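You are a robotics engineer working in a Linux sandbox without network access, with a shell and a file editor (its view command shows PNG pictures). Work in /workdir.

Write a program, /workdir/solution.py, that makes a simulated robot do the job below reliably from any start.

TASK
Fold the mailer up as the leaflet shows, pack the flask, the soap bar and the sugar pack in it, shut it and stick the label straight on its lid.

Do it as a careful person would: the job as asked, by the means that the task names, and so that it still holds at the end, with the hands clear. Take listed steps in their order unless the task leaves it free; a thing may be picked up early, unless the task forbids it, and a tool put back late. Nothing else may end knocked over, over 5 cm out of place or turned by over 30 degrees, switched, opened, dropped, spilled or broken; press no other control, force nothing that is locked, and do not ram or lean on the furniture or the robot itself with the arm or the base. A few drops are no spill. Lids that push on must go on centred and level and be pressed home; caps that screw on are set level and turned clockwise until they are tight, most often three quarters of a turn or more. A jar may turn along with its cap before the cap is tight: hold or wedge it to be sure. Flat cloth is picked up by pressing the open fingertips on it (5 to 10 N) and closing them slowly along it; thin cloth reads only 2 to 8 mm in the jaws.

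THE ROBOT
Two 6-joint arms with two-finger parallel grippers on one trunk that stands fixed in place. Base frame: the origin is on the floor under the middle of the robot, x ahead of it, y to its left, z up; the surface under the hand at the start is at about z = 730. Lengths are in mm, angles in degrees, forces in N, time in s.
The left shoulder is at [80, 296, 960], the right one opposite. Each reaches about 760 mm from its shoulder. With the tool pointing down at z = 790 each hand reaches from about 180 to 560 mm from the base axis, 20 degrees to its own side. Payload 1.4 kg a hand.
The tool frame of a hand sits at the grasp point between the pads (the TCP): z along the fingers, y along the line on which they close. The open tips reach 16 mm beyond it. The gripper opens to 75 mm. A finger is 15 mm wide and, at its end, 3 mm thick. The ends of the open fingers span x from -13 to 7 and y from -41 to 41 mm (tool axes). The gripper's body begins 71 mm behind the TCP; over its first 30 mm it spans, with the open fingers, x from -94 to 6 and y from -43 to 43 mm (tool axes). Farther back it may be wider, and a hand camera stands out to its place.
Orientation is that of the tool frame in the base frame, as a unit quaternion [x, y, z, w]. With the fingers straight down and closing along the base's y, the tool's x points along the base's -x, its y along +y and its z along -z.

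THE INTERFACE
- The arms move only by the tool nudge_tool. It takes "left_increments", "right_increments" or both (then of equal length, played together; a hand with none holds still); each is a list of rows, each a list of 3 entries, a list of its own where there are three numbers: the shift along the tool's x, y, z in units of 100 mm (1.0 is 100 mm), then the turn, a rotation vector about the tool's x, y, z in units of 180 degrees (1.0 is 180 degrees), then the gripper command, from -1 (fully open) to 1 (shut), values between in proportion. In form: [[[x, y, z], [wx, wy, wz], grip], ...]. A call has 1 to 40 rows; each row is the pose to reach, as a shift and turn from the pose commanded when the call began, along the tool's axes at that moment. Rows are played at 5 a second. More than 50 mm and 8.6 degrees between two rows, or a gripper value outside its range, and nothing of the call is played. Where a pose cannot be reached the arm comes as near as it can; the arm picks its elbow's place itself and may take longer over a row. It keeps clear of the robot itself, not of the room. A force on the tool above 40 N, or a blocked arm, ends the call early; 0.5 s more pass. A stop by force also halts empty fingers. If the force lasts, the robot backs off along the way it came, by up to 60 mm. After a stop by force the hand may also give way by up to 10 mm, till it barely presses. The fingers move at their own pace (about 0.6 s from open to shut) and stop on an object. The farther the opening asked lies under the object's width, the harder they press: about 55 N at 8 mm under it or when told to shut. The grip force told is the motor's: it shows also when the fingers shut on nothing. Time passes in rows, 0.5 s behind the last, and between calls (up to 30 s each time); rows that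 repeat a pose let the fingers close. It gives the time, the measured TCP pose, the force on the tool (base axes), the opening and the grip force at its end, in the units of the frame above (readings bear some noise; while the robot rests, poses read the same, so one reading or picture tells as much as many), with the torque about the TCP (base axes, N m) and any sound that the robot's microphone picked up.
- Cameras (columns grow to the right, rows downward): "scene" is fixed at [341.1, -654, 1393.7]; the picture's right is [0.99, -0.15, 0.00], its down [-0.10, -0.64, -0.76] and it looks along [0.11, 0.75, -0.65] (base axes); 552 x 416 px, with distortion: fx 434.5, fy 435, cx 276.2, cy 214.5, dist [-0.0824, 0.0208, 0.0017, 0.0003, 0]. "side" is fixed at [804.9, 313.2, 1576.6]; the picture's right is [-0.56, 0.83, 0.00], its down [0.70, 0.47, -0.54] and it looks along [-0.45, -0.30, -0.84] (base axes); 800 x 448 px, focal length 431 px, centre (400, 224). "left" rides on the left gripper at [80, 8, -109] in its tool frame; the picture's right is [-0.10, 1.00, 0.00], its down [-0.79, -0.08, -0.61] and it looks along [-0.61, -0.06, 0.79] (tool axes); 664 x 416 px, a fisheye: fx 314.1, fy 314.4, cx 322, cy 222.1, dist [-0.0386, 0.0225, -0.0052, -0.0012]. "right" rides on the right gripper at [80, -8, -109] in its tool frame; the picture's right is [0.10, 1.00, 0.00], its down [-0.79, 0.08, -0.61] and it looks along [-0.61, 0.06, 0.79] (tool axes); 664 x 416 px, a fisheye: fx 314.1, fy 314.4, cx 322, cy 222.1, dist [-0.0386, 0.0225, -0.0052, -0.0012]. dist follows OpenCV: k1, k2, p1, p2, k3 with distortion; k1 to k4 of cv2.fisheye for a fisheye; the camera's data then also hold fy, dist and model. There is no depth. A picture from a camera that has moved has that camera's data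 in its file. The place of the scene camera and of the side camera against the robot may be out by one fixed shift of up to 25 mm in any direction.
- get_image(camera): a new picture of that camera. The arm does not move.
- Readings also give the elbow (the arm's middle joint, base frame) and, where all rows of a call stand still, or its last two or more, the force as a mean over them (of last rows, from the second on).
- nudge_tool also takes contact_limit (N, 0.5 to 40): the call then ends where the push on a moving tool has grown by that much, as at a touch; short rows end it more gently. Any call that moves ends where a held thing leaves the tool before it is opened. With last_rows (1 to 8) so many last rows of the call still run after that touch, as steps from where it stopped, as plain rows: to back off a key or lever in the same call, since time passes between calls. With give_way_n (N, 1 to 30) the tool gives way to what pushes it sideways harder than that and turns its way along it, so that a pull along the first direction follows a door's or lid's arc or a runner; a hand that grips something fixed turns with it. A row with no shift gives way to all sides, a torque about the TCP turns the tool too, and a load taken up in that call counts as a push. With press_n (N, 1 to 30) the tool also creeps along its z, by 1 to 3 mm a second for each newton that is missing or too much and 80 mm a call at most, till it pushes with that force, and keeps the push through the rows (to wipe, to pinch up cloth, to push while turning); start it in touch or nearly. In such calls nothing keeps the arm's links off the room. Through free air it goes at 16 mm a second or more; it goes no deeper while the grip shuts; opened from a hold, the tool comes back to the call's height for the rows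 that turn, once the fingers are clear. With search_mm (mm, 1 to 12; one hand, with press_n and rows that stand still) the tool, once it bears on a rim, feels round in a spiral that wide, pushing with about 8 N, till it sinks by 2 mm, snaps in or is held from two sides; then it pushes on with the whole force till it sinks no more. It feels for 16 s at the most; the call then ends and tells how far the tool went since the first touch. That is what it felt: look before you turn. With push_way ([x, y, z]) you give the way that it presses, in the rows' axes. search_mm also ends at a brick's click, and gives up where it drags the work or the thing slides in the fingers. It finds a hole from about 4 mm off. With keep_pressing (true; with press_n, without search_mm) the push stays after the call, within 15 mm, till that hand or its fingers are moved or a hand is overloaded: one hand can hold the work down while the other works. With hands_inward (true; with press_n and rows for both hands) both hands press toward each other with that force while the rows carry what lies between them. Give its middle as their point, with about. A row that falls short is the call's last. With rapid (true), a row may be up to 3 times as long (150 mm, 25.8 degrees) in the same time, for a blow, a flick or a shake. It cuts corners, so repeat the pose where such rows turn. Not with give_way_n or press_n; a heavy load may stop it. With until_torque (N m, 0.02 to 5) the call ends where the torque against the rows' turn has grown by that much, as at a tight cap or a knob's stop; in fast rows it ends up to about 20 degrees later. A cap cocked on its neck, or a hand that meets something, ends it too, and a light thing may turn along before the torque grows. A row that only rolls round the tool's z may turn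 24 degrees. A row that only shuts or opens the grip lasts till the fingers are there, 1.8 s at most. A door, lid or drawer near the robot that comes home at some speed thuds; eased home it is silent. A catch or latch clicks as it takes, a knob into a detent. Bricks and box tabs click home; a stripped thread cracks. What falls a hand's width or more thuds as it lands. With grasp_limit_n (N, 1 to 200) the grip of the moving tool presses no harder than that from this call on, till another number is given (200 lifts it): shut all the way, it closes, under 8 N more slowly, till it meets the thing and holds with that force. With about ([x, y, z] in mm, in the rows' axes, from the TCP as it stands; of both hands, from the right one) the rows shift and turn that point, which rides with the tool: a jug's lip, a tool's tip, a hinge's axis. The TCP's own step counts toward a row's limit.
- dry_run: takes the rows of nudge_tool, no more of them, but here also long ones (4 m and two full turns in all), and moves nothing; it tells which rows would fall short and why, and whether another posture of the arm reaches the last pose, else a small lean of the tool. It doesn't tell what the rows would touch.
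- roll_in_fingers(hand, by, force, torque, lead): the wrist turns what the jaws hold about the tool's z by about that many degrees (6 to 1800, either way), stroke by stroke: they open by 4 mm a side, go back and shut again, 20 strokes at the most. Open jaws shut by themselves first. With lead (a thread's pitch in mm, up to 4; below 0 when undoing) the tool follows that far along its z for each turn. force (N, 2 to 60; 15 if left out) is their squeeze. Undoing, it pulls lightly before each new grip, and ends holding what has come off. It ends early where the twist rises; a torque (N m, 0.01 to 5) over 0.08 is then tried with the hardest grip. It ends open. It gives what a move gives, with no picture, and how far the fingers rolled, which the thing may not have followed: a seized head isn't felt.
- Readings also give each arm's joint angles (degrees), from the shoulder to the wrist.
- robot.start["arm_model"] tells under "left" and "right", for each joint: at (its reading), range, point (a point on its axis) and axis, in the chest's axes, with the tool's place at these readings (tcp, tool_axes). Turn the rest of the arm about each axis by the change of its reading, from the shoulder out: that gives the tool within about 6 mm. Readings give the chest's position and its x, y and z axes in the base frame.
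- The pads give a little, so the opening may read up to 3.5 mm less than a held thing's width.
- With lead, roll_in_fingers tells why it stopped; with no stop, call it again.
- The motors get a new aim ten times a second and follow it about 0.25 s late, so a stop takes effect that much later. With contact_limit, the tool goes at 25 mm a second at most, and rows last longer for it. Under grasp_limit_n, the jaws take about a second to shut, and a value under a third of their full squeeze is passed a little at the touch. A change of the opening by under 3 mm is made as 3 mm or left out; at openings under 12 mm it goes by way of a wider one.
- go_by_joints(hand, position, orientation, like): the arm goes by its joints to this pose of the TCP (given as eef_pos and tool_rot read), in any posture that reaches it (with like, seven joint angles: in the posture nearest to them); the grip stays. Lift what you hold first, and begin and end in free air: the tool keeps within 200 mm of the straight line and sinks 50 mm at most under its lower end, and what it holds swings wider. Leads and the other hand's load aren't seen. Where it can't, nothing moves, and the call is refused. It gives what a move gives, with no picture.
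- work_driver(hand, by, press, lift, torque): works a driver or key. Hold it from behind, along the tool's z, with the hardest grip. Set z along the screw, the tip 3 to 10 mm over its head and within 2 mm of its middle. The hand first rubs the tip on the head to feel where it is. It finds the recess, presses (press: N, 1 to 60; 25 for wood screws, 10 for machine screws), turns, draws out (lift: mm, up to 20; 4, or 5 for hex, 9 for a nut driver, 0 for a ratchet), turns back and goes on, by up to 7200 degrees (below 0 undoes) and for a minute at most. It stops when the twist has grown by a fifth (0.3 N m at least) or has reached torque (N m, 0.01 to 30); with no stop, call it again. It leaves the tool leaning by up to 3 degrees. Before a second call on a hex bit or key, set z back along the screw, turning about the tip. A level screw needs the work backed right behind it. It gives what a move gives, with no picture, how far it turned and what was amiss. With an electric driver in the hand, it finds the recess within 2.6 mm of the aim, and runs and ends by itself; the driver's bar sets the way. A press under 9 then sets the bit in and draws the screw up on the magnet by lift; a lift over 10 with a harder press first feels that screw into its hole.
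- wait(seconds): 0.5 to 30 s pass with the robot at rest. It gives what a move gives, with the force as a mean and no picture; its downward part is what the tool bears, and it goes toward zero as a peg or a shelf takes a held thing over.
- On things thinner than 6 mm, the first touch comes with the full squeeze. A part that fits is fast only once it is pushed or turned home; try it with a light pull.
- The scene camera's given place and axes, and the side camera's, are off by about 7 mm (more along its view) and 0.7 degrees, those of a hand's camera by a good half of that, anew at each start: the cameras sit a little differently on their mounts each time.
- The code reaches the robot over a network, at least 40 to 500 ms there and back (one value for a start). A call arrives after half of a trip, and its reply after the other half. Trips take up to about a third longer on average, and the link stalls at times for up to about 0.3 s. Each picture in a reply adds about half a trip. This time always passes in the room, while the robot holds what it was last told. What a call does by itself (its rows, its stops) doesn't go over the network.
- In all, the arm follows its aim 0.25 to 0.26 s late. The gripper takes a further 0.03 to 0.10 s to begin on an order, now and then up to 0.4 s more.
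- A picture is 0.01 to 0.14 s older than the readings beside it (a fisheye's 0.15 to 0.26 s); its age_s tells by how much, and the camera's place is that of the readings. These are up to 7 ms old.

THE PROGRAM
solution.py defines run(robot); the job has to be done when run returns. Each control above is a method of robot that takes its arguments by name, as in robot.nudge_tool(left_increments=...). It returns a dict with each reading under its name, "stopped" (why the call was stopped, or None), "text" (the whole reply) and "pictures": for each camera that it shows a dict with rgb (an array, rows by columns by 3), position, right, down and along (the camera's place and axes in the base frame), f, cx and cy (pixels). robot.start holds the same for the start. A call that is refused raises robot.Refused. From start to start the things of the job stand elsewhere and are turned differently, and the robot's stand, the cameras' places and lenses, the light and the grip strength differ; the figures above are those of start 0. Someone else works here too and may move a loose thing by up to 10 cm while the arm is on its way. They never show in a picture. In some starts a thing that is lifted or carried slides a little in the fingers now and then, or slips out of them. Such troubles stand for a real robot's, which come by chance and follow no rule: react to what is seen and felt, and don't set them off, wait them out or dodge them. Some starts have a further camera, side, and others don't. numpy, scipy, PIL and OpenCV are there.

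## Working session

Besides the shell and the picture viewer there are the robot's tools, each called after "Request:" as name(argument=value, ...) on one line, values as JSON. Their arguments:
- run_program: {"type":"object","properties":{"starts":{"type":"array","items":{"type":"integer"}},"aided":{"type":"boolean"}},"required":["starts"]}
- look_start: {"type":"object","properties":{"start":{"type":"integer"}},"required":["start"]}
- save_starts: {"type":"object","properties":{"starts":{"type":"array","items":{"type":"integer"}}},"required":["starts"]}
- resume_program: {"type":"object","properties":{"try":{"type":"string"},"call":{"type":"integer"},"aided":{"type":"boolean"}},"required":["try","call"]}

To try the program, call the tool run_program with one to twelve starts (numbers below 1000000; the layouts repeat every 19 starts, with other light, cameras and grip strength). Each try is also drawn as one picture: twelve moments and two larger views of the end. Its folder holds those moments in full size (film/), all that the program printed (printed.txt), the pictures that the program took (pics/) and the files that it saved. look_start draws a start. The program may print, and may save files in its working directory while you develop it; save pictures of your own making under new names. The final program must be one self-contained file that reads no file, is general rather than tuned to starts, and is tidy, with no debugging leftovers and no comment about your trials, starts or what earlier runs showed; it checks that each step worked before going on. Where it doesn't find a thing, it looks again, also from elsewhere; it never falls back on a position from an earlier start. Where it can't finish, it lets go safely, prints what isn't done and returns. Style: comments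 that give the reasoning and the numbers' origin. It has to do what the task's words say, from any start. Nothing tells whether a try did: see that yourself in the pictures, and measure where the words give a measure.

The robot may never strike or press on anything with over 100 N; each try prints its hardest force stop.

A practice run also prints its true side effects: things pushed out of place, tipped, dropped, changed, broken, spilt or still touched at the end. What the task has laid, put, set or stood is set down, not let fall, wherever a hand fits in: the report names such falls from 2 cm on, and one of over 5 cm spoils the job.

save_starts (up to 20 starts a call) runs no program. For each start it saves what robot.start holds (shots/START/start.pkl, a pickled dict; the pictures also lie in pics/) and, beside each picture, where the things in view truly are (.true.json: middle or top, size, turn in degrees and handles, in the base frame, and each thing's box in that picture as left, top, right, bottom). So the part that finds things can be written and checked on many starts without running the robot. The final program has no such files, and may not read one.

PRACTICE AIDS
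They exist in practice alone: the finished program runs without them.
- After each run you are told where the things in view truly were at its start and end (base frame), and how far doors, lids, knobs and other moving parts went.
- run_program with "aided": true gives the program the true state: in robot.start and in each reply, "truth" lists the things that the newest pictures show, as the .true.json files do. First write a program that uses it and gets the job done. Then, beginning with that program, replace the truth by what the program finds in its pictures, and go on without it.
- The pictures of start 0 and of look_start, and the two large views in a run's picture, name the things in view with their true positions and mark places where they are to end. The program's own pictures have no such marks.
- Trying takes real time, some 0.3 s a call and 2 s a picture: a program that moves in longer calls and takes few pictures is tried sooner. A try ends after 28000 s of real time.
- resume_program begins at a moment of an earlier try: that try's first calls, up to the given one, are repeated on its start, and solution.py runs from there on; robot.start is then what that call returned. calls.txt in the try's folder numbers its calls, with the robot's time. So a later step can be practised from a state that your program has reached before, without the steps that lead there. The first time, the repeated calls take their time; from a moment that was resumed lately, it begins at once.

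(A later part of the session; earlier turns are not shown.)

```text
truly, at the start (base frame, mm): mailer middle [356.0, 137.0, 731.0], turned -130.0 degrees; flask middle [368.0, 407.0, 740.0], turned 121.0 degrees; mailer inside top [359.0, 135.0, 733.0], turned -130.0 degrees; soap bar middle [594.0, 221.0, 740.0], turned -85.0 degrees; sugar pack middle [521.0, 373.0, 740.0], turned 175.0 degrees; label middle [368.0, -313.0, 805.0], turned -117.0 degrees; mailer left front ear middle [368.0, 291.0, 731.0], turned to -0.0 degrees (shut 90.0, open 0.0); mailer left outer wall middle [442.0, 241.0, 731.0], turned to -0.0 degrees (shut 90.0, open 0.0); mailer right wall top middle [247.0, 6.0, 731.0], turned to 0.0 degrees (shut 90.0, open 0.0); mailer right outer wall middle [270.0, 33.0, 731.0], turned to -0.0 degrees (shut 90.0, open 0.0); mailer left wall top middle [464.0, 268.0, 731.0], turned to 0.0 degrees (shut 90.0, open 0.0); mailer right inner wall middle [226.0, -20.0, 731.0], turned to 0.0 degrees (shut 90.0, open 0.0); mailer left inner wall middle [486.0, 294.0, 731.0], turned to 0.0 degrees (shut 90.0, open 0.0); mailer right back ear middle [344.0, -17.0, 731.0], turned to 0.0 degrees (shut 90.0, open 0.0); mailer front wall middle [287.0, 195.0, 731.0], turned to 0.0 degrees (shut 90.0, open 0.0); mailer right front ear middle [207.0, 97.0, 731.0], turned to -0.0 degrees (shut 90.0, open 0.0)
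truly, at the end (base frame, mm): mailer middle [377.0, 43.0, 731.0], turned -87.0 degrees; flask middle [382.0, 41.0, 743.0], turned -177.0 degrees; mailer inside top [381.0, 43.0, 733.0], turned -87.0 degrees; soap bar middle [391.0, -6.0, 743.0], turned -176.0 degrees; sugar pack middle [387.0, 97.0, 743.0], turned -179.0 degrees; label middle [379.0, 22.0, 794.0], turned -87.0 degrees; label feeder middle [422.0, -340.0, 767.0], turned -117.0 degrees; mailer left wall top middle [372.0, 143.0, 795.0], turned to 81.4 degrees (shut 90.0, open 0.0); mailer left front ear middle [339.0, 141.0, 762.0], turned to 89.5 degrees (shut 90.0, open 0.0); mailer left outer wall middle [371.0, 146.0, 763.0], turned to 89.6 degrees (shut 90.0, open 0.0); mailer left inner wall middle [372.0, 139.0, 765.0], turned to 97.9 degrees (shut 90.0, open 0.0); mailer left lid wing middle [373.0, 131.0, 769.0], turned to 97.7 degrees (shut 90.0, open 0.0); mailer left back ear middle [404.0, 144.0, 761.0], turned to 89.5 degrees (shut 90.0, open 0.0); mailer right wall top middle [383.0, -57.0, 795.0], turned to 81.8 degrees (shut 90.0, open 0.0); mailer lid middle [378.0, 43.0, 792.0], turned to 91.3 degrees (shut 90.0, open 0.0); mailer right front ear middle [350.0, -59.0, 762.0], turned to 89.5 degrees (shut 90.0, open 0.0)
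truly, parts that move: mailer left front ear turns from 90 (shut) to 0 (open) degrees: -0 at the start, -10.6 to 172 on the way, 89.5 at the end; mailer left outer wall turns from 90 (shut) to 0 (open) degrees: -0 at the start, -0.1 to 90.4 on the way, 89.6 at the end; mailer right wall top turns from 90 (shut) to 0 (open) degrees: 0 at the start, -2.7 to 100.3 on the way, 81.8 at the end; mailer right outer wall turns from 90 (shut) to 0 (open) degrees: -0 at the start, -0 to 89.9 on the way, 89.6 at the end; mailer left wall top turns from 90 (shut) to 0 (open) degrees: 0 at the start, -2.7 to 100.9 on the way, 81.4 at the end; mailer right inner wall turns from 90 (shut) to 0 (open) degrees: 0 at the start, 0 to 125 on the way, 97.4 at the end; mailer left inner wall turns from 90 (shut) to 0 (open) degrees: 0 at the start, 0 to 120.4 on the way, 97.9 at the end; mailer right back ear turns from 90 (shut) to 0 (open) degrees: 0 at the start, 0 to 172 on the way, 89.5 at the end

start 98: the program ran to its end; ended at 2099 s after 829 calls; force stops 0; side effects: none; picture: runs/099_start98/film.png
truly, at the start (base frame, mm): mailer middle [279.0, 22.0, 731.0], turned -87.0 degrees; flask middle [273.0, 367.0, 740.0], turned 125.0 degrees; mailer inside top [283.0, 22.0, 733.0], turned -87.0 degrees; soap bar middle [460.0, 218.0, 740.0], turned -92.0 degrees; sugar pack middle [591.0, 226.0, 740.0], turned -151.0 degrees; label middle [549.0, -324.0, 805.0], turned -121.0 degrees; mailer right outer wall middle [287.0, -113.0, 731.0], turned to 0.0 degrees (shut 90.0, open 0.0); mailer front wall middle [189.0, 17.0, 731.0], turned to -0.0 degrees (shut 90.0, open 0.0); mailer right front ear middle [198.0, -109.0, 731.0], turned to -0.0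 degrees (shut 90.0, open 0.0); mailer right wall top middle [289.0, -148.0, 731.0], turned to -0.0 degrees (shut 90.0, open 0.0); mailer back wall middle [370.0, 27.0, 731.0], turned to -0.0 degrees (shut 90.0, open 0.0); mailer right back ear middle [376.0, -99.0, 731.0], turned to 0.0 degrees (shut 90.0, open 0.0); mailer right inner wall middle [291.0, -182.0, 732.0], turned to 0.0 degrees (shut 90.0, open 0.0); mailer left outer wall middle [271.0, 157.0, 731.0], turned to 0.0 degrees (shut 90.0, open 0.0); mailer left front ear middle [183.0, 143.0, 731.0], turned to 0.0 degrees (shut 90.0, open 0.0); mailer lid middle [458.0, 33.0, 731.0], turned to -0.0 degrees (shut 90.0, open 0.0)
truly, at the end (base frame, mm): mailer middle [383.0, -2.0, 731.0], turned -93.0 degrees; flask middle [387.0, -2.0, 743.0], turned 178.0 degrees; mailer inside top [387.0, -3.0, 733.0], turned -93.0 degrees; soap bar middle [396.0, -48.0, 743.0], turned -2.0 degrees; sugar pack middle [394.0, 51.0, 743.0], turned 177.0 degrees; label middle [381.0, -17.0, 794.0], turned -94.0 degrees; mailer right wall top middle [378.0, -103.0, 795.0], turned to 81.1 degrees (shut 90.0, open 0.0); mailer left wall top middle [387.0, 98.0, 795.0], turned to 81.0 degrees (shut 90.0, open 0.0); mailer left front ear middle [354.0, 99.0, 762.0], turned to 89.5 degrees (shut 90.0, open 0.0); mailer right front ear middle [345.0, -101.0, 762.0], turned to 89.5 degrees (shut 90.0, open 0.0); mailer right outer wall middle [378.0, -106.0, 763.0], turned to 89.6 degrees (shut 90.0, open 0.0); mailer left outer wall middle [387.0, 101.0, 763.0], turned to 89.6 degrees (shut 90.0, open 0.0); mailer right inner wall middle [378.0, -99.0, 765.0], turned to 98.2 degrees (shut 90.0, open 0.0); label feeder middle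 [600.0, -355.0, 767.0], turned -121.0 degrees; mailer left inner wall middle [387.0, 94.0, 765.0], turned to 98.2 degrees (shut 90.0, open 0.0); mailer right lid wing middle [380.0, -91.0, 769.0], turned to 97.2 degrees (shut 90.0, open 0.0)
truly, parts that move: mailer right outer wall turns from 90 (shut) to 0 (open) degrees: 0 at the start, 0 to 90.4 on the way, 89.6 at the end; mailer front wall turns from 90 (shut) to 0 (open) degrees: -0 at the start, -0 to 141.6 on the way, 89.4 at the end; mailer right front ear turns from 90 (shut) to 0 (open) degrees: -0 at the start, -11.1 to 172 on the way, 89.5 at the end; mailer right wall top turns from 90 (shut) to 0 (open) degrees: -0 at the start, -3.1 to 100.1 on the way, 81.1 at the end; mailer back wall turns from 90 (shut) to 0 (open) degrees: -0 at the start, -0 to 91.2 on the way, 90.9 at the end; mailer right back ear turns from 90 (shut) to 0 (open) degrees: 0 at the start, 0 to 172 on the way, 89.5 at the end; mailer right inner wall turns from 90 (shut) to 0 (open) degrees: 0 at the start, 0 to 111.3 on the way, 98.2 at the end; mailer left outer wall turns from 90 (shut) to 0 (open) degrees: 0 at the start, 0 to 90.4 on the way, 89.6 at the end

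start 100: the program ran to its end; ended at 2273 s after 963 calls; force stops 0; side effects: none; picture: runs/099_start100/film.png
truly, at the start (base frame, mm): mailer middle [300.0, -69.0, 731.0], turned -109.0 degrees; flask middle [366.0, 363.0, 740.0], turned 14.0 degrees; mailer inside top [304.0, -70.0, 733.0], turned -109.0 degrees; soap bar middle [527.0, 206.0, 740.0], turned -82.0 degrees; sugar pack middle [340.0, 210.0, 740.0], turned 99.0 degrees; label middle [388.0, -403.0, 805.0], turned -102.0 degrees; mailer left inner wall middle [367.0, 124.0, 731.0], turned to 0.0 degrees (shut 90.0, open 0.0); mailer back wall middle [385.0, -99.0, 731.0], turned to -0.0 degrees (shut 90.0, open 0.0); mailer left wall top middle [356.0, 92.0, 731.0], turned to 0.0 degrees (shut 90.0, open 0.0); mailer front wall middle [215.0, -39.0, 731.0], turned to 0.0 degrees (shut 90.0, open 0.0); mailer left outer wall middle [344.0, 59.0, 731.0], turned to -0.0 degrees (shut 90.0, open 0.0); mailer right outer wall middle [256.0, -196.0, 731.0], turned to -0.0 degrees (shut 90.0, open 0.0); mailer right back ear middle [343.0, -217.0, 731.0], turned to 0.0 degrees (shut 90.0, open 0.0); mailer left back ear middle [425.0, 21.0, 731.0], turned to 0.0 degrees (shut 90.0, open 0.0); mailer lid middle [469.0, -128.0, 731.0], turned to -0.0 degrees (shut 90.0, open 0.0); mailer left front ear middle [257.0, 80.0, 731.0], turned to -0.0 degrees (shut 90.0, open 0.0)
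truly, at the end (base frame, mm): mailer middle [363.0, -4.0, 731.0], turned -91.0 degrees; flask middle [368.0, -7.0, 743.0], turned -1.0 degrees; soap bar middle [382.0, -62.0, 743.0], turned 0.0 degrees; sugar pack middle [371.0, 49.0, 743.0], turned 176.0 degrees; label middle [365.0, -15.0, 794.0], turned -91.0 degrees; label feeder middle [447.0, -415.0, 767.0], turned -102.0 degrees; mailer right wall top middle [361.0, -104.0, 795.0], turned to 81.1 degrees (shut 90.0, open 0.0); mailer left wall top middle [365.0, 97.0, 795.0], turned to 83.2 degrees (shut 90.0, open 0.0); mailer right outer wall middle [361.0, -107.0, 763.0], turned to 89.6 degrees (shut 90.0, open 0.0); mailer right front ear middle [328.0, -103.0, 762.0], turned to 89.5 degrees (shut 90.0, open 0.0); mailer right inner wall middle [361.0, -100.0, 765.0], turned to 98.1 degrees (shut 90.0, open 0.0); mailer right lid wing middle [362.0, -94.0, 769.0], turned to 94.9 degrees (shut 90.0, open 0.0); mailer left front ear middle [332.0, 97.0, 762.0], turned to 89.5 degrees (shut 90.0, open 0.0); mailer left outer wall middle [365.0, 100.0, 763.0], turned to 89.6 degrees (shut 90.0, open 0.0); mailer left inner wall middle [365.0, 93.0, 764.0], turned to 96.1 degrees (shut 90.0, open 0.0); mailer left lid wing middle [365.0, 86.0, 769.0], turned to 95.6 degrees (shut 90.0, open 0.0)
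truly, parts that move: mailer left inner wall turns from 90 (shut) to 0 (open) degrees: 0 at the start, -0.4 to 112.9 on the way, 96.1 at the end; mailer back wall turns from 90 (shut) to 0 (open) degrees: -0 at the start, -0.2 to 91.2 on the way, 91 at the end; mailer left wall top turns from 90 (shut) to 0 (open) degrees: 0 at the start, -3.1 to 102.2 on the way, 83.2 at the end; mailer front wall turns from 90 (shut) to 0 (open) degrees: 0 at the start, -0.2 to 141 on the way, 89.4 at the end; mailer left outer wall turns from 90 (shut) to 0 (open) degrees: -0 at the start, -0 to 90.4 on the way, 89.6 at the end; mailer right outer wall turns from 90 (shut) to 0 (open) degrees: -0 at the start, -0.1 to 89.8 on the way, 89.6 at the end; mailer right back ear turns from 90 (shut) to 0 (open) degrees: 0 at the start, 0 to 171.4 on the way, 89.5 at the end; mailer left back ear turns from 90 (shut) to 0 (open) degrees: 0 at the start, 0 to 171.8 on the way, 89.5 at the end
```

```bash
cd /workdir && rm -rf old/src_099 && cp -r src old/src_099 && grep -H "Trouble\|GIVEN\|Error" runs/099_start*/log.txt | cut -c10-200; echo; tail -32 runs/099_start102/log.txt | cut -c1-220
```

```text
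start101/log.txt:[651] Trouble with packing the sugar pack: the left hand was stopped in row 3 (left hand): the force on the tool passed its limit at 68 N (the readings are from after the sto
start102/log.txt:[153] Trouble with creasing the right back ear: the left hand was stopped in row 4 (left hand): the force on the tool passed its limit at 40 N (the readings are from after th
start102/log.txt:[170] Trouble with creasing the right back ear: the mailer cannot be made out
start102/log.txt:[180] Trouble with creasing the right back ear: the mailer cannot be made out
start102/log.txt:[188] Trouble with creasing the right back ear: the mailer cannot be made out
start102/log.txt:[188] GIVEN UP 4
start108/log.txt:[763] Trouble with folding the left wing: the left wing panel stands at only 12 degrees
start108/log.txt:[775] Trouble with folding the left wing: the left hand finds no free way
start108/log.txt:[785] Trouble with folding the left wing: the left hand finds no free way
start108/log.txt:[795] Trouble with folding the left wing: the left hand finds no free way
start108/log.txt:[795] GIVEN UP 18
start42/log.txt:[505] Trouble with packing the sugar pack: the sugar pack is no longer where it was
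start42/log.txt:[557] Trouble with packing the sugar pack: the sugar pack is no longer where it was
start49/log.txt:[63] Trouble with creasing a back ear: the sugar pack is no longer where it was
start68/log.txt:[644] Trouble with packing the sugar pack: the left hand was stopped in row 6 (left hand): the held thing left the tool

[40] DONE 0 find_mailer 8s
[56] find labe 0.77 [-2.  1. -2.]
[56] DONE 1 find_things 15s flas[-0. -2. -1.] soap[ 0.  2. -2.] suga[-4. -9. -1.] labe[-2.  1.  0.] leaf[694. -31. -90.]
[56] left back ear panel left 86.0 -1 30 45 1
[69] look l 222  lbe~26  M[310.0, -57.0, 732.0] -98.0 t0 lbe=20.3
[81] look l 196  lbe~40  M[307.0, -63.0, 732.0] -99.0 t0 lbe=39.8
[94] look l 210  lbe~88 WRONG lbe88/93 M[308.0, -59.0, 732.0] -98.0 t0 lbe=93.1
[94] left back ear panel right 86.0 -1 30 45 1.0
[97] look r 206   M[308.0, -59.0, 732.0] -98.0 t0 lbe=93.1
[108] look r 201  lbe~102  M[309.0, -57.0, 732.0] -97.0 t0 lbe=103.7
[108] DONE 2 raise_first_ear 3s
[108] site 316 -58 -98 c0.0
[108] DONE 3 raise_panel 0s
[108] site 306 -38 -101 c0.0
[108] ck ear right left 0 1 1
[119] right back ear panel left -86.0 1 30 45 1
[132] look l 207  rbe~26  M[298.0, -25.0, 732.0] -101.0 t0 lbe=100.3 rbe=19.7
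[144] look l 203  rbe~40  M[299.0, -18.0, 732.0] -102.0 t0 lbe=100.3 rbe=39.8
[153] ODD ['stopped in row 4 (left hand): the force on the tool passed its limit a']
[153] Trouble with creasing the right back ear: the left hand was stopped in row 4 (left hand): the force on the tool passed its limit at 40 N (the readings are from after the stop)
[160] ODD ['heard: thud', 'stopped in row 21 (left hand): the held thing left the tool; the comma']
[167] look ls 0 off[  -1. -653.  -67.] lbe~97 rbe~39 WRONG rbe39/87 M[305.0, 635.0, 502.0] -34.0 t67 
[170] look slr 0  lbe~97 rbe~39  M[305.0, 635.0, 502.0] -34.0 t67 
[170] Trouble with creasing the right back ear: the mailer cannot be made out
[177] look ls 0  lbe~97 rbe~39  M[305.0, 635.0, 502.0] -34.0 t67 
[180] look slr 0  lbe~97 rbe~39  M[305.0, 635.0, 502.0] -34.0 t67 
[180] Trouble with creasing the right back ear: the mailer cannot be made out
[185] look ls 0  lbe~97 rbe~39  M[305.0, 635.0, 502.0] -34.0 t67 
[188] look slr 0  lbe~97 rbe~39  M[305.0, 635.0, 502.0] -34.0 t67 
[188] Trouble with creasing the right back ear: the mailer cannot be made out
[188] GIVEN UP 4
[188] MARK end
```

View /workdir/runs/099_start102/film.png

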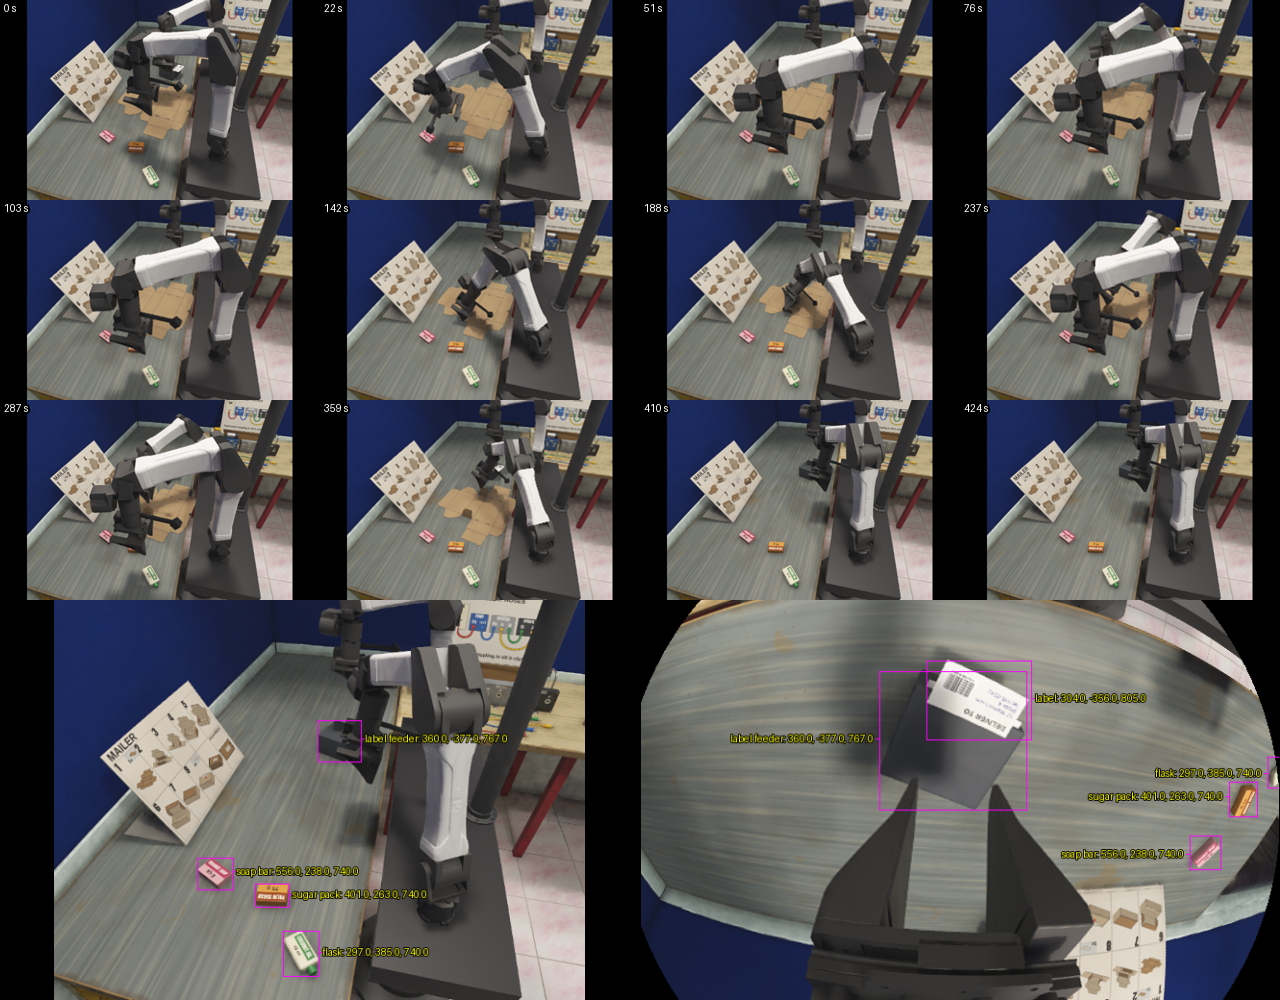

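```bash
cd /workdir && export OMP_NUM_THREADS=1 && python3 /tmp/cc.py 99:102 144 161 M "right back ear" | cut -c1-220; sed -n 1,175p src/fold.py
```

```text
144 get_image left
145 l nu 4 tip [112  91  79] told [112  94  94] w75 g0 F [  5 -11  -1] q [ 59  55  60  46 112  45]  [40]
146 get_image left
147 l nu 3 tip [108  87  39] told [104  88  23] w75 g0 F [ 0 -1  2] q [ 59  57  65  39 112  45]  [40]
148 l nu 5 tip [111  90  22] told [103  88   5] w75 g0 F [ 0 -2  4] q [ 59  59  66  35 112  45]  [40]
149 l nu 5 tip [108  87   5] told [103  87 -13] w75 g0 F [-3  5  5] q [ 59  61  66  35 112  45]  [40]
150 l nu 6 tip [108  85   3] told [ 88  55 -49] w75 g0 F [-2  4 13] q [ 59  61  67  35 112  45]  [40]
151 l nu 12 tip [94 85  4] told [ 71  57 -37] w40 g1 F [-1 -3 10] q [ 58  58  73  30 110  43]  [76]
152 l nu 20 tip [87 86 20] told [ 34  27 -70] w53 g0 F [-3  5 21] q [ 44  47 112 -27  75  55]  [98]
153 l nu 9 tip [87 86 19] told [87 86 19] w35 g1 F [-1  1  0] q [ 44  48 113 -29  75  55] STOP [119]
154 l go 0 tip [87 86 18] told [87 86 19] w32 g0 F [1 0 1] q [ 44  48 113 -29  75  55]  [122]
155 wait 
156 l nu 5 tip [92 90 28] told [87 88 19] w61 g1 F [0 0 2] q [ 44  48 113 -31  74  56]  [87]
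157 l nu 7 tip [37 49 68] told [35 48 76] w61 g3 F [ 3 -5 -5] q [ 40  32 129 -28  72  52]  [87]
158 r go 0 tip [355  78 229] told [355  78 229] w35 g0 F [0 1 0] q [-16   6 100  74  89 -13]  [87]
159 wait 
160 l nu 21 tip [-395  -73  226] told [-395  -73  226] w60 g0 F [ 1 -1  1] q [-15   9  98  76  91 -14] STOP [87]
161 l nu 1 tip [-395  -73  226] told [-397  -74  235] w60 g0 F [ 1  0 -2] q [-15   8  98  76  92 -14]  [87]


# ---------------------------------------------------------------- folding

SIDES = {'left': -1, 'right': 1}        # the sign of the mailer's X
# A side's angles (outer wall, top strip, inner wall, front ear, back ear) when it is rolled, and when it has sprung open again.
ROLLED = (89.6, 80.4, 98.9, 89.5, 89.5)
SPRUNG = (52, 48, 66, 99, 92)
HINGE = (0, 59, 62)                     # of the lid, on the finished box


def side_angles(side, angles):
    return dict(zip([f'{side} {part}' for part in ('outer', 'top', 'inner', 'front ear', 'back ear')], angles))


def sprung(peak):
    """The angle at which a crease comes to rest after it has been folded this far (measured on this card)."""
    return max(0.62 * (peak - 14), 0)


class Folder(Bot):
    """The steps that fold the blank."""

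    def at(self, p, R, point=TIP):
        """The hand's pose with this point of the tool at p; p and R are in the mailer's frame."""
        return self.tracker.M @ pose(p, R) @ pose(-np.asarray(point, float))

    def dwell(self):
        """A crease takes its full set in about ten seconds."""
        self.read(self.robot.wait(seconds=12))

    def against(self, name, angles, spot, R):
        """The pose in which the shut fingers just touch a panel's outer face, their tips at this spot of it."""
        P = panel_poses(self.tracker.M, {**self.tracker.angles, **angles})[name]
        T = pose(apply(P, [*spot, 0]), self.tracker.M[:3, :3] @ R) @ pose(-TIP)
        points = apply(inv(P) @ T, both(FINGER, 0))
        return pose(-points[inside(PANELS[name].outline, points), 2].max() * P[:3, 2]) @ T

    # ------------------------------------------------------------ one hand folds a panel that lies on the table

    def prise_pose(self, name, along, way, pitch, behind, tilt, opening, height=2):
        """The inner fingertip on the parent panel, `behind` the crease, with the hand tilted about it."""
        panel = PANELS[name]
        R = upright(np.degrees(np.arctan2(*way * panel.axis[1::-1])), pitch, way * tilt)
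        tip = [5 if pitch else 0, -np.sign(R[:, 1] @ panel.out) * opening / 2, 16]
        return self.at(panel.at * [1, 1, 0] - behind * panel.out + along * panel.axis + height * UP, R, tip), tip

    def prise_plan(self, name, peak, tilt, tighter=0):
        """Where the inner finger stands, and the steps of one pass: tilt, jaw opening there, and how much less is asked."""
        panel, rest = PANELS[name], max(self.tracker.angles[name], 0)
        length = ((panel.outline - panel.at[:2]) @ panel.out[:2]).max()
        # The jaws open 75 mm; 5 mm are left beside the edge. The panel stops where its edge meets the inner pad.
        behind = max(min(70 - length * cos(rest), length * cos(180 - peak + tilt) / cos(tilt) + 3), 7)
        peak = min(peak, 180 + tilt - np.degrees(np.arccos(behind * cos(tilt) / length)))
        shut = (CARD + behind * sin(peak)) / sin(180 - peak + tilt)
        edge, high = behind + length * cos(rest), length * sin(rest)
        # Under about 36 degrees to the jaws' line the edge sticks to the pad and is lifted by the tilt alone;
        # beyond that it slides up the pad as the jaws close.
        if rest > 36:
            # The tilt comes before the closing: near the crease the outer tip would need so much force that the inner one slid.
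            wide = behind * cos(tilt) + np.sqrt(max((0.7 * length) ** 2 - (behind * sin(tilt)) ** 2, 0))
            steps = [(0, min(edge, behind + 14), 0), (tilt, wide, 0), (tilt, shut, 0)]
        else:
            rise = min(high + behind * sin(tilt), length)
            slant = np.degrees(np.arcsin(rise / length))
            # The squeeze makes the inner finger slide. It must not get past the crease, or the whole blank is lifted.
            squeeze = 18 if rest > 12 else behind - 1 + tighter
            steps = [(0 if rest > 8 else -3, edge, min(squeeze, 18)), (tilt, behind * cos(tilt) + length * cos(slant) - 2, min(squeeze, 14))]
            if slant > 38 and peak > tilt + slant:
                steps.append((tilt, shut, 0))
            else:
                peak = tilt + slant
        return behind, steps, peak

    # Tilt and pitch of the hand, and the best rating that they get: with less of either it takes more passes.
    PRISES = {(45, 30): 1, (38, 30): 0.45, (38, 15): 0.35, (30, 30): 0.3, (30, 15): 0.2, (30, 0): 0.1}

    def prise_options(self, name):
        middle = (PANELS[name].outline @ PANELS[name].axis[:2]).mean()
        alongs = {'front': (55, -55, 85, -85, 28, -28), 'left inner': (0, 8, -8), 'right inner': (0, 8, -8)}
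        return [(hand, along, way, pitch, tilt) for tilt, pitch in self.PRISES
                for hand in (HANDS[::-1] if 'right' in name else HANDS)
                for along in alongs.get(name, [np.sign(middle) * 86]) for way in (1, -1)]

    def rate_prise(self, name, peak, card, hand, along, way, pitch, tilt):
        worth = self.PRISES[tilt, pitch]
        if worth <= self.to_beat:
            return worth
        behind, steps, _ = self.prise_plan(name, peak, tilt)
        keys = []
        for angle, width, height in ((0, 75, 2), (*steps[-1][:2], 2), (0, 75, 80)):
            T, tip = self.prise_pose(name, along, way, pitch, behind, angle, width, height)
            keys.append((T, width, tip if height == 2 else None))
        return min(worth, self.rate(hand, keys, cards=[card] * 3))

    def prise(self, name, peak, tighter=0, outwards=0):
        """One pass: press the parent panel with one fingertip and bring the panel up with the other finger."""
        card = self.card({name: 0})
        hand, along, way, pitch, tilt = self.choose(
            self.prise_options(name), lambda *option: self.rate_prise(name, peak, card, *option), f'the {name} panel')
        behind, steps, peak = self.prise_plan(name, peak, tilt, tighter)
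        press = PRESS * (1.4 if name == 'front' and self.tracker.angles[name] < 12 else 1)      # a long crease, not yet broken

        def place(*state):
            return self.prise_pose(name, along, way, pitch, behind - outwards, *state)

        self.park(other(hand))
        self.approach(hand, lambda: place(0, 75, 80)[0], 75)
        T, tip = place(steps[0][0], 75)
        self.creep(hand, T, 36 * UP)
        self.go(hand, T, push=press, point=tip)
        for k, (angle, width, squeeze) in enumerate(steps):
            T, tip = place(angle, width)
            self.go(hand, T, opening=[width - squeeze], push=press, point=tip, grasp_limit_n=14,
                    speed=10 if squeeze and k else 5, hold=1 if k else 5)
        self.dwell()
        T, tip = place(tilt / 2, 75)
        self.go(hand, place(tilt, max(width, 50))[0], T, opening=[max(width, 50), 75], push=PRESS / 2, point=tip, speed=8, hold=0)
        self.go(hand, place(10, 75, 10)[0], place(0, 75, 80)[0])
        self.look(hand, moved=8, changed={name: sprung(peak)})

    def fold_flat(self, name, least, peak):
        """Fold a panel, pass by pass, till it stays at the least angle or more. After a pass in vain
        the jaws close further or less far, and the fingers stand further out or in (mm)."""
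        variants = [(0, 0), (3, 2), (-2, 0), (5, -3), (1, 4), (12, 0)]
        for _ in range(12):
            before = self.tracker.angles[name]
            if before >= least:
                return
            self.prise(name, peak, *variants[0])
            if self.tracker.angles[name] < max(before + 3, 5):
                variants.append(variants.pop(0))
            elif self.tracker.angles[name] > 12:
                variants.sort(key=any)
        raise Failure(f'the {name} panel does not stay up')

    # ------------------------------------------------------------ pinching a panel that stands

    def pinch_pose(self, name, spot, heading, flip, angles=None):
        """The pads on this spot of a panel, with the fingers pointing along this heading in the flat blank.
        Flip (1 or -1) picks the side of the camera."""
        P = panel_poses(self.tracker.M, {**self.tracker.angles, **(angles or {})})[name]
        y, z = np.array([0, 0, flip]), np.array([cos(heading), sin(heading), 0])
        return P @ pose([*spot, CARD / 2], np.array([np.cross(y, z), y, z]).T) @ pose([0, 0, -8])

    def pinch(self, hand, place, opening=40, force=55, back=65, aside=0, push=None):
        """Close the jaws on card at the pose that place() gives once the hand has had a look.
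        For card that leans, they come in this far aside, along the mailer's X."""
        self.approach(hand, lambda: place() @ pose([0, 0, -back]), opening)
        T = place()
        self.creep(hand, pose(aside * self.tracker.M[:3, 0]) @ T, -50 * T[:3, 2])
        if push is not None:
            self.go(hand, T, push=push / 3)
        self.go(hand, T, opening=[0], grasp_limit_n=force, speed=10, hold=4, push=push)
        self.check_hold(hand)

    def check_hold(self, hand):
        self.check(self.arms[hand].width > 1, f'the {hand} hand has no hold on the card')

    def let_go(self, hand, opening=35, back=65, up=0):
        T = self.here(hand)
        if self.arms[hand].push.any():
            self.go(hand, T)
        self.go(hand, T, opening=[opening], speed=10)
        self.go(hand, pose(up * UP) @ T @ pose([0, 0, -back]))

    def hold_front(self, holders, places, move=np.eye(4), card_then=None, pitches=(34, 26, 18)):
        """Hold the front wall, and by it the mailer, with one of these hands, so far towards its own end.
        The hold has to fit after the given move as well. Returns the hand."""
        def place(hand, X, pitch):
            s = SIDES[hand]
            return self.pinch_pose('front', (s * X, -104), 90 + s * pitch, -s, {'front': max(self.tracker.angles['front'], 83)})

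        def rating(*option):
            T = place(*option)
```

```bash
cd /workdir && export OMP_NUM_THREADS=1 && cat > /tmp/tm.py <<'E'
import sys; sys.path.insert(0,'/workdir/tools')
from fast import *
R=Run(sys.argv[1]); L=rawlog(sys.argv[1])
for n in range(int(sys.argv[2]),int(sys.argv[3])+1):
    r=L[n-R.n0][2]; T={t['name']:t for t in r.get('truth') or []}; m=T.get('mailer',{})
    print(n,L[n-R.n0][0][:5],round(r.get('time',0),1),m.get('centre'),m.get('yaw'),m.get('tilt'),[(T[k].get('now'),T[k].get('centre')) for k in sys.argv[4:] if k in T], r.get('left_grip_width'), r.get('left_force'), (r['stopped'] or '')[:250])
E
python3 /tmp/tm.py 99:102 149 163 "mailer right back ear"; python3 /tmp/fs.py 99 | cut -c1-250
```

```text
149 nudge 363.8 [299.0, -18.0, 732.0] -102.0 0 [(39.8, [362.0, -153.0, 748.0])] 75.1 [-2.9, 4.8, 4.9] 
150 nudge 365.6 [299.0, -18.0, 732.0] -102.0 0 [(39.8, [362.0, -153.0, 748.0])] 75.1 [-2.5, 3.8, 13.1] 
151 nudge 369.0 [298.0, -20.0, 732.0] -102.0 0 [(76.1, [364.0, -142.0, 757.0])] 40.5 [-1.2, -3.0, 10.5] 
152 nudge 373.6 [298.0, -20.0, 732.0] -102.0 0 [(98.5, [367.0, -132.0, 757.0])] 52.9 [-3.3, 5.0, 21.3] 
153 nudge 374.8 [298.0, -22.0, 732.0] -102.0 0 [(118.8, [368.0, -126.0, 755.0])] 35.4 [-1.3, 1.0, 0.0] stopped in row 4 (left hand): the force on the tool passed its limit at 40 N (the readings are from after the stop); the commanded pose is now the measured one
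154 go_by 375.5 [298.0, -23.0, 732.0] -102.0 0 [(121.8, [368.0, -125.0, 755.0])] 32.4 [0.8, 0.0, 1.2] 
155 wait 376.6 [298.0, -23.0, 732.0] -102.0 0 [(121.8, [368.0, -125.0, 755.0])] 32.4 [0.3, 0.4, 0.1] 
156 nudge 378.1 [301.0, -21.0, 732.0] -102.0 0 [(87.1, [368.0, -138.0, 758.0])] 60.8 [-0.5, 0.4, 1.5] 
157 nudge 380.1 [272.0, 41.0, 775.0] -102.0 2 [(87.0, [339.0, -77.0, 797.0])] 60.8 [2.8, -4.7, -4.9] 
158 go_by 380.8 [272.0, 42.0, 775.0] -102.0 2 [(87.0, [339.0, -77.0, 797.0])] 60.8 [3.7, -4.4, -5.1] 
159 wait 381.9 [272.0, 42.0, 775.0] -102.0 2 [(87.0, [339.0, -77.0, 797.0])] 60.8 [2.7, -4.4, -5.6] 
160 nudge 387.1 [305.0, 635.0, 502.0] -34.0 67 [] 60.2 [1.4, -0.8, 1.1] stopped in row 21 (left hand): the held thing left the tool; the commanded pose is now the measured one
161 nudge 387.9 [305.0, 635.0, 502.0] -34.0 67 [] 60.2 [0.9, -0.1, -2.5] 
162 go_by 388.6 [305.0, 635.0, 502.0] -34.0 67 [] 60.2 [0.6, -0.3, -0.9] 
163 wait 389.7 [305.0, 635.0, 502.0] -34.0 67 [] 60.2 [-0.1, 1.1, 0.8] 
99:101 651 nudge_tool ['left_increments'] stopped in row 3 (left hand): the force on the tool passed its limit at 68 N (the readings are from after the stop); the commanded pose is now the measured one | ['stops so far: 1, the hardest at 68 N']
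99:102 153 nudge_tool ['left_increments', 'grasp_limit_n'] stopped in row 4 (left hand): the force on the tool passed its limit at 40 N (the readings are from after the stop); the commanded pose is now the measured one | ['stops so far: 1, the hardes
99:102 160 nudge_tool ['left_increments'] stopped in row 21 (left hand): the held thing left the tool; the commanded pose is now the measured one | ['stops so far: 1, the hardest at 40 N']
99:108 391 nudge_tool ['left_increments'] stopped in row 7 (left hand): the force on the tool passed its limit at 45 N (the readings are from after the stop); the commanded pose is now the measured one | ['stops so far: 1, the hardest at 45 N']
```

```bash
cd /workdir && ls tools exp | tr '\n' ' '; cat tools/build.py; sed -n '/^def set_state/,/^def [a-rt-z]/p' tools/lib.py | head -30; grep -n "" runs/099_start108/log.txt | sed -n '/DONE 16/,$p' | cut -c1-200
```

```text
exp: all.py c1.py common.py e1.py e2.py e3.py e4.py f1.py f2.py f3.py f4.py f5.py f6.py f7.py f8.py fold_v8.py g1.py g2.py g3.py h1.py h2.py h3.py h4.py h5.py l1.py l2.py lab.py p1.py p10.py p11.py p12.py p13.py p14.py p15.py p16.py p17.py p2.py p3.py p4.py p5.py p6.py p7.py p8.py p9.py reach.py shut.py  tools: an1.py build.py bundle.py cal1.py cal2.py calls.py carve.py chain.py ed.py either.py fast.py feas.py guard.py guard2.py itemset.py lg.py lib.py mock.py mocks.sh mocksum.sh notes.py ov.sh ovl.py pics.py replay.py resc.py rolls.py show.py sites.py stops.py times.py tips.py walls.py where.py import sys,glob,pickle,base64,zlib
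from where import folder
parts=open('/workdir/src/ORDER').read().split()
s=''.join(open(f'/workdir/src/{n}.py').read() for n in parts)
s+='\nN0 = 0\nSTATE = None\n'
if len(sys.argv)>2:
    f=folder(sys.argv[2])+f'/mark_{sys.argv[3]}.pkl'; raw=open(f,'rb').read()
    n=pickle.loads(raw)[0]; print('resume',f.split('/')[-2],'call',n)
    s+=f'N0 = {n}\nSTATE = {base64.b64encode(zlib.compress(raw))!r}\n'
s+=open('/workdir/src/dev.py').read()+open('/workdir/exp/common.py').read()+open(f'/workdir/exp/{sys.argv[1]}.py').read()
compile(s,'solution.py','exec'); open('/workdir/solution.py','w').write(s)
def set_state(b,ex):
    b.tracker.x=ex['x'].copy()
    for h in HANDS:
        a=b.arms[h]; a.q=ex[h]['q']; a.way=ex[h]['way']; a.errors=ex['x'][b.tracker.block[h]]
def up(b):
130:[680] DONE 16 gather 3s
131:[680] site 372 75 -89 c0.1
132:[680] lid 168 40 1 0.3
133:[687] tuck flap 55 0.8
134:[699] look r 108  tu~46  M[366.0, 74.0, 732.0] -89.0 t0 bw=89.2 fw=89.4 lbe=89.5 lfe=89.5 liw=97.9 llw=0.5 low=89.6 lwt=81.4 l=-0.3 rlw=0.4 tf=45.4
135:[699] tuck 50 -130 1 1
136:[709] look r 78  tu~64 li~0  M[366.0, 74.0, 731.0] -89.0 t0 bw=89.6 fw=89.4 lbe=89.5 lfe=89.5 liw=97.9 llw=0.6 low=89.6 lwt=81.4 rlw=0.4 tf=60.3
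137:[709] right wing 175 200 1 0.6
138:[722] look r 77 off[10. -3. -0.] rw~96 li~0  M[364.0, 73.0, 732.0] -89.0 t0 bw=89.4 lbe=89.5 liw=97.9 low=89.6 lwt=81.4 l=-1.4 rbe=89.5 rlw=97.6 row=89.6 rwt=81.6
139:[724] DONE 17 fold_flaps 4s
140:[724] site 364 20 -89 c0.0
141:[724] front wall right 65 34 0.7
142:[736] look rs 259 off[ 5. -3. -1.]  M[356.0, 27.0, 731.0] -88.0 t0 bw=89.6 fw=89.2 l=-1.1 rbe=90.0 rfe=89.8 riw=97.6 rlw=97.6 row=89.6 rwt=81.7 tf=59.1
143:[736] front wall right 60 34 0.5
144:[743] left wing 175 -20 -1 0.5
145:[757] look l 0 off[ 22. -10.  -6.] lw~96 li~0 WRONG lw96/20 li0/8 M[339.0, 35.0, 733.0] -82.0 t1 bw=92.3 fw=91.1 lbe=89.5 llw=19.8 lwt=81.4 rbe=90.0 rfe=89.5 riw=97.6 rlw=97.0 row=89.6 rwt=81.7
146:[760] look slr 70 off[ 5. -2. -0.] lw~96 li~0 WRONG lw12/20 li0/8 M[339.0, 35.0, 733.0] -82.0 t1 bw=92.3 fw=91.1 lbe=89.5 llw=19.8 lwt=81.4 rbe=90.0 rfe=89.5 riw=97.6 rlw=97.0 row=89.6 rwt=81.7
147:[763] Trouble with folding the left wing: the left wing panel stands at only 12 degrees
148:[769] look ls 213  li~0 lw~12 WRONG tu62/56 M[328.0, 31.0, 731.0] -75.0 t0 fw=90.7 lfe=89.5 liw=97.9 llw=13.4 low=89.6 lwt=81.4 l=4.2 rlw=96.5 rwt=81.7 tf=56.1
149:[774] look rs 439  li~8 lw~10  M[328.0, 31.0, 731.0] -75.0 t0 fw=90.7 lfe=89.5 liw=97.9 llw=13.4 low=89.6 lwt=81.4 l=4.2 rlw=96.5 rwt=81.7 tf=56.1
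150:[774] site 285 42 -93 c0.0
151:[774] front wall left 65 34 0.6
152:[775] Trouble with folding the left wing: the left hand finds no free way
153:[779] look ls 188  li~7 lw~12  M[328.0, 31.0, 731.0] -75.0 t0 fw=90.7 lfe=89.5 liw=97.9 llw=13.4 low=89.6 lwt=81.4 l=4.2 rlw=96.5 rwt=81.7 tf=56.1
154:[784] look rs 427  li~8 lw~11  M[328.0, 31.0, 731.0] -75.0 t0 fw=90.7 lfe=89.5 liw=97.9 llw=13.4 low=89.6 lwt=81.4 l=4.2 rlw=96.5 rwt=81.7 tf=56.1
155:[784] site 285 42 -93 c0.0
156:[784] front wall left 65 34 0.6
157:[785] Trouble with folding the left wing: the left hand finds no free way
158:[789] look ls 189  li~7 lw~12  M[328.0, 31.0, 731.0] -75.0 t0 fw=90.7 lfe=89.5 liw=97.9 llw=13.4 low=89.6 lwt=81.4 l=4.2 rlw=96.5 rwt=81.7 tf=56.1
159:[794] look rs 416  li~8 lw~11  M[328.0, 31.0, 731.0] -75.0 t0 fw=90.7 lfe=89.5 liw=97.9 llw=13.4 low=89.6 lwt=81.4 l=4.2 rlw=96.5 rwt=81.7 tf=56.1
160:[794] site 294 62 -93 c0.0
161:[794] front wall left 65 34 0.6
162:[795] Trouble with folding the left wing: the left hand finds no free way
163:[795] GIVEN UP 18
164:[795] MARK end
```

```bash
cd /workdir && export OMP_NUM_THREADS=1 && cat /tmp/lw.py; python3 /tmp/lw.py left 99 | cut -c1-330; python3 /tmp/cc.py 99:108 743 762 M "left wing" lid | cut -c1-150; python3 /tmp/tm.py 99:108 741 764 | cut -c1-70; K=0.75 python3 tools/ovl.py 99:108 745 757 758 760 769
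```

```text
import sys,re; sys.path.insert(0,'/workdir/tools')
from fast import *
side=sys.argv[1]
def f(run):
    out=[]
    L=lines(run,rf'\] {side} wing \d')
    if not L: return
    R=Run(run)
    for n0,l in L:
        ns=[n for n in range(n0+1,n0+22) if n in R.S and R.hand(n)==side][1:8]; s=f"{run} {l[-14:]:14s}"
        R.ref(ns[0]); M0=tpose(R.TT[ns[0]-1-R.n0]['mailer'])
        s+=f" y{M0[1,3]:.0f} {yaw(M0):.0f}"
        for n in ns[:4]+ns[-1:]:
            M=tpose(R.TT[n-R.n0]['mailer']); D=inv(M0)@M; w=R.width(n,side)/2
            t=max((R.tip(n,side,[0,k*w,16]) for k in (1,-1)),key=lambda p:p[1])
            s+=f" |{t[0]:.0f},{t[1]:.0f},{t[2]:.0f} d{D[1,3]:.0f},{yaw(D):.0f} a{R.ang(n,side+' wing')[0]}"
        out.append(s)
    return '\n'.join(out)
for n in sys.argv[2:]: each(f,n)
99:42 175 -20 -1 0.5 y-49 -95 |-134,124,125 d0,0 a2 |-131,88,127 d0,0 a13 |-127,79,126 d0,0 a26 |-119,76,126 d0,0 a38 |-68,66,111 d0,0 a130
99:47 175 -20 -1 0.5 y-3 -95 |-133,124,130 d0,0 a0 |-130,87,129 d0,0 a13 |-124,78,127 d0,0 a26 |-116,75,127 d0,0 a38 |-70,72,117 d0,0 a128
99:49 175 -20 -1 0.6 y60 -84 |-135,126,126 d0,-0 a0 |-127,90,128 d-1,1 a14 |-122,81,126 d-1,1 a28 |-113,79,125 d-1,1 a41 |-70,74,112 d-1,1 a127
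99:68 175 -20 -1 0.5 y29 -89 |-132,124,130 d0,0 a1 |-129,85,130 d0,0 a15 |-124,76,129 d0,0 a32 |-113,71,126 d0,0 a55 |-57,64,100 d0,0 a131
99:97 175 -20 -1 0.7 y48 -88 |-130,124,129 d0,0 a2 |-128,85,127 d0,0 a16 |-123,75,125 d0,0 a33 |-112,72,123 d0,0 a56 |-51,66,105 d0,0 a130
99:98 175 -20 -1 0.6 y-2 -93 |-133,124,126 d0,0 a1 |-128,89,126 d-0,1 a15 |-123,78,124 d-0,1 a33 |-112,74,124 d-0,1 a56 |-56,69,104 d0,0 a136
99:100 175 -20 -1 0.6 y-2 -92 |-134,125,124 d0,-0 a1 |-130,87,126 d0,-0 a14 |-124,79,125 d0,-0 a30 |-116,73,123 d0,-0 a50 |-56,66,100 d0,-0 a132
99:101 175 -20 -1 0.6 y-25 -88 |-134,123,129 d0,0 a-1 |-129,84,128 d0,0 a15 |-124,74,126 d0,0 a33 |-113,68,125 d0,0 a58 |-54,69,103 d0,0 a138
99:108 175 -20 -1 0.5 y27 -88 |-132,125,131 d0,0 a0 |-127,87,131 d0,0 a12 |-121,80,131 d0,0 a19 |-113,80,131 d0,0 a26 |-73,95,122 d-1,1 a19
99:110 175 -20 -1 0.6 y62 -79 |-134,126,125 d0,-0 a1 |-130,86,126 d0,-0 a15 |-123,74,123 d0,-0 a37 |-112,69,123 d0,-0 a61 |-56,66,103 d0,-0 a134
99:113 175 -20 -1 0.5 y0 -95 |-131,122,132 d0,0 a0 |-127,85,131 d0,0 a14 |-122,76,131 d0,0 a28 |-112,69,127 d0,0 a55 |-53,66,104 d0,0 a134
743 r nu 6 tip [ 57 -61  39] told [ 71 -72  25] w3 g58 F [0 2 6] q [ 39  24 128   8  63 -50]  [0]
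744 l nu 22 tip [-164  101  140] told [-160  108  140] w44 g0 F [-6 -2  0] q [  -8   41   91   66   20 -106]  [0]
745 get_image left
746 l nu 9 tip [-132  103  131] told [-129  103  142] w44 g0 F [ 6  5 -2] q [ -3  38  97  49  19 -94]  [0]
747 l nu 9 tip [-128   65  132] told [-120   53  139] w44 g0 F [ 7  6 -2] q [ -2  31 109  42  19 -92]  [12]
748 l nu 6 tip [-122   59  132] told [-113   43  137] w44 g0 F [ 6  6 -2] q [ -1  28 113  37  19 -88]  [19]
749 l nu 6 tip [-114   58  131] told [-103   41  137] w44 g0 F [ 8  7 -2] q [  0  27 116  29  19 -84]  [26]
750 l nu 6 tip [-114   51  131] told [-105   33  135] w44 g0 F [ 8  6 -2] q [  0  25 119  27  19 -84]  [29]
751 l nu 6 tip [-96  65 125] told [-86  37 111] w44 g0 F [3 5 3] q [  3  26 120  14  20 -75]  [18]
752 l nu 6 tip [-75  71 121] told [-68  50 104] w44 g0 F [3 6 4] q [  6  28 122   4  21 -67]  [19]
753 l nu 6 tip [-63  73 113] told [-54  44  92] w44 g0 F [4 6 5] q [  9  28 123  -4  23 -60]  [20]
754 l nu 10 tip [-60  69 107] told [-56  57 100] w17 g0 F [-4  1  4] q [  9  30 122  -2  23 -60]  [22]
755 wait 
756 l nu 18 tip [-119   52  131] told [-119   38  125] w74 g0 F [-2 -5  2] q [  0  25 119  29  19 -87]  [20]
757 get_image left
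758 get_image scene
759 get_image left
760 get_image right
761 r nu 6 tip [ 57 -57  40] told [ 59 -48  40] w3 g58 F [0 0 1] q [ 40  24 128   9  62 -53]  [20]
762 r nu 6 tip [ 57 -52  40] told [ 59 -48  40] w35 g0 F [-1  0  1] q [ 40  24 128   8  63 -51]  [15]
741 nudge 1857.3 [356.0, 27.0, 731.0] -88.0 0 [] 35.0 [6.6, 0.2, 1.8] 
742 nudge 1859.9 [355.0, 27.0, 731.0] -88.0 0 [] 35.0 [5.4, -0.1, 1.4]
743 nudge 1861.8 [355.0, 27.0, 731.0] -88.0 0 [] 35.0 [5.2, 0.1, 2.0] 
744 nudge 1867.0 [354.0, 27.0, 731.0] -88.0 0 [] 43.9 [-6.3, -2.1, 0.5
745 get_i 0 [354.0, 27.0, 731.0] -88.0 0 [] None None 
746 nudge 1869.9 [354.0, 27.0, 731.0] -88.0 0 [] 43.9 [6.2, 5.2, -1.9]
747 nudge 1872.4 [354.0, 28.0, 733.0] -88.0 1 [] 43.5 [7.4, 5.8, -2.3]
748 nudge 1874.2 [354.0, 28.0, 733.0] -88.0 1 [] 43.5 [6.5, 6.5, -2.1]
749 nudge 1876.1 [354.0, 28.0, 733.0] -88.0 1 [] 43.5 [8.0, 7.2, -2.2]
750 nudge 1878.0 [353.0, 28.0, 734.0] -87.0 2 [] 43.5 [8.3, 6.5, -2.2]
751 nudge 1879.8 [353.0, 28.0, 732.0] -87.0 1 [] 43.5 [2.9, 5.1, 3.1] 
752 nudge 1881.7 [353.0, 28.0, 732.0] -87.0 0 [] 43.5 [3.1, 5.5, 4.3] 
753 nudge 1883.6 [352.0, 28.0, 732.0] -87.0 0 [] 43.5 [4.2, 5.8, 5.3] 
754 nudge 1886.3 [352.0, 28.0, 731.0] -87.0 0 [] 17.0 [-4.0, 0.8, 3.6]
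755 wait 1899.0 [352.0, 28.0, 731.0] -87.0 0 [] 17.0 [-3.8, 0.1, 3.6] 
756 nudge 1903.2 [339.0, 35.0, 733.0] -82.0 1 [] 74.5 [-1.9, -5.0, 2.1
757 get_i 0 [339.0, 35.0, 733.0] -82.0 1 [] None None 
758 get_i 0 [339.0, 35.0, 733.0] -82.0 1 [] None None 
759 get_i 0 [339.0, 35.0, 733.0] -82.0 1 [] None None 
760 get_i 0 [339.0, 35.0, 733.0] -82.0 1 [] None None 
761 nudge 1907.2 [339.0, 35.0, 733.0] -82.0 1 [] 74.5 [-2.5, -3.6, 1.4
762 nudge 1909.3 [330.0, 33.0, 731.0] -76.0 0 [] 74.5 [-2.9, -3.1, 2.3
763 nudge 1911.2 [328.0, 31.0, 731.0] -75.0 0 [] 74.5 [-3.8, -1.8, 1.8
764 nudge 1916.4 [328.0, 31.0, 731.0] -75.0 0 [] 74.5 [-0.9, -1.4, -4.
745 left {'right wing': (93, 98), 'tuck': (62, 59)}
757 left {'back': (89, 92), 'right wing': (93, 97), 'left wing': (96, 20), 'lid': (0, 8), 'tuck': (62, 59)}
758 scene {'back': (89, 92), 'right wing': (93, 97), 'left wing': (96, 20), 'lid': (0, 8), 'tuck': (62, 59)}
760 right {'back': (89, 92), 'right wing': (93, 97), 'left wing': (12, 20), 'lid': (0, 8), 'tuck': (62, 59)}
769 scene {'right wing': (93, 96), 'left wing': (10, 13), 'lid': (8, 4), 'tuck': (62, 56)}
```

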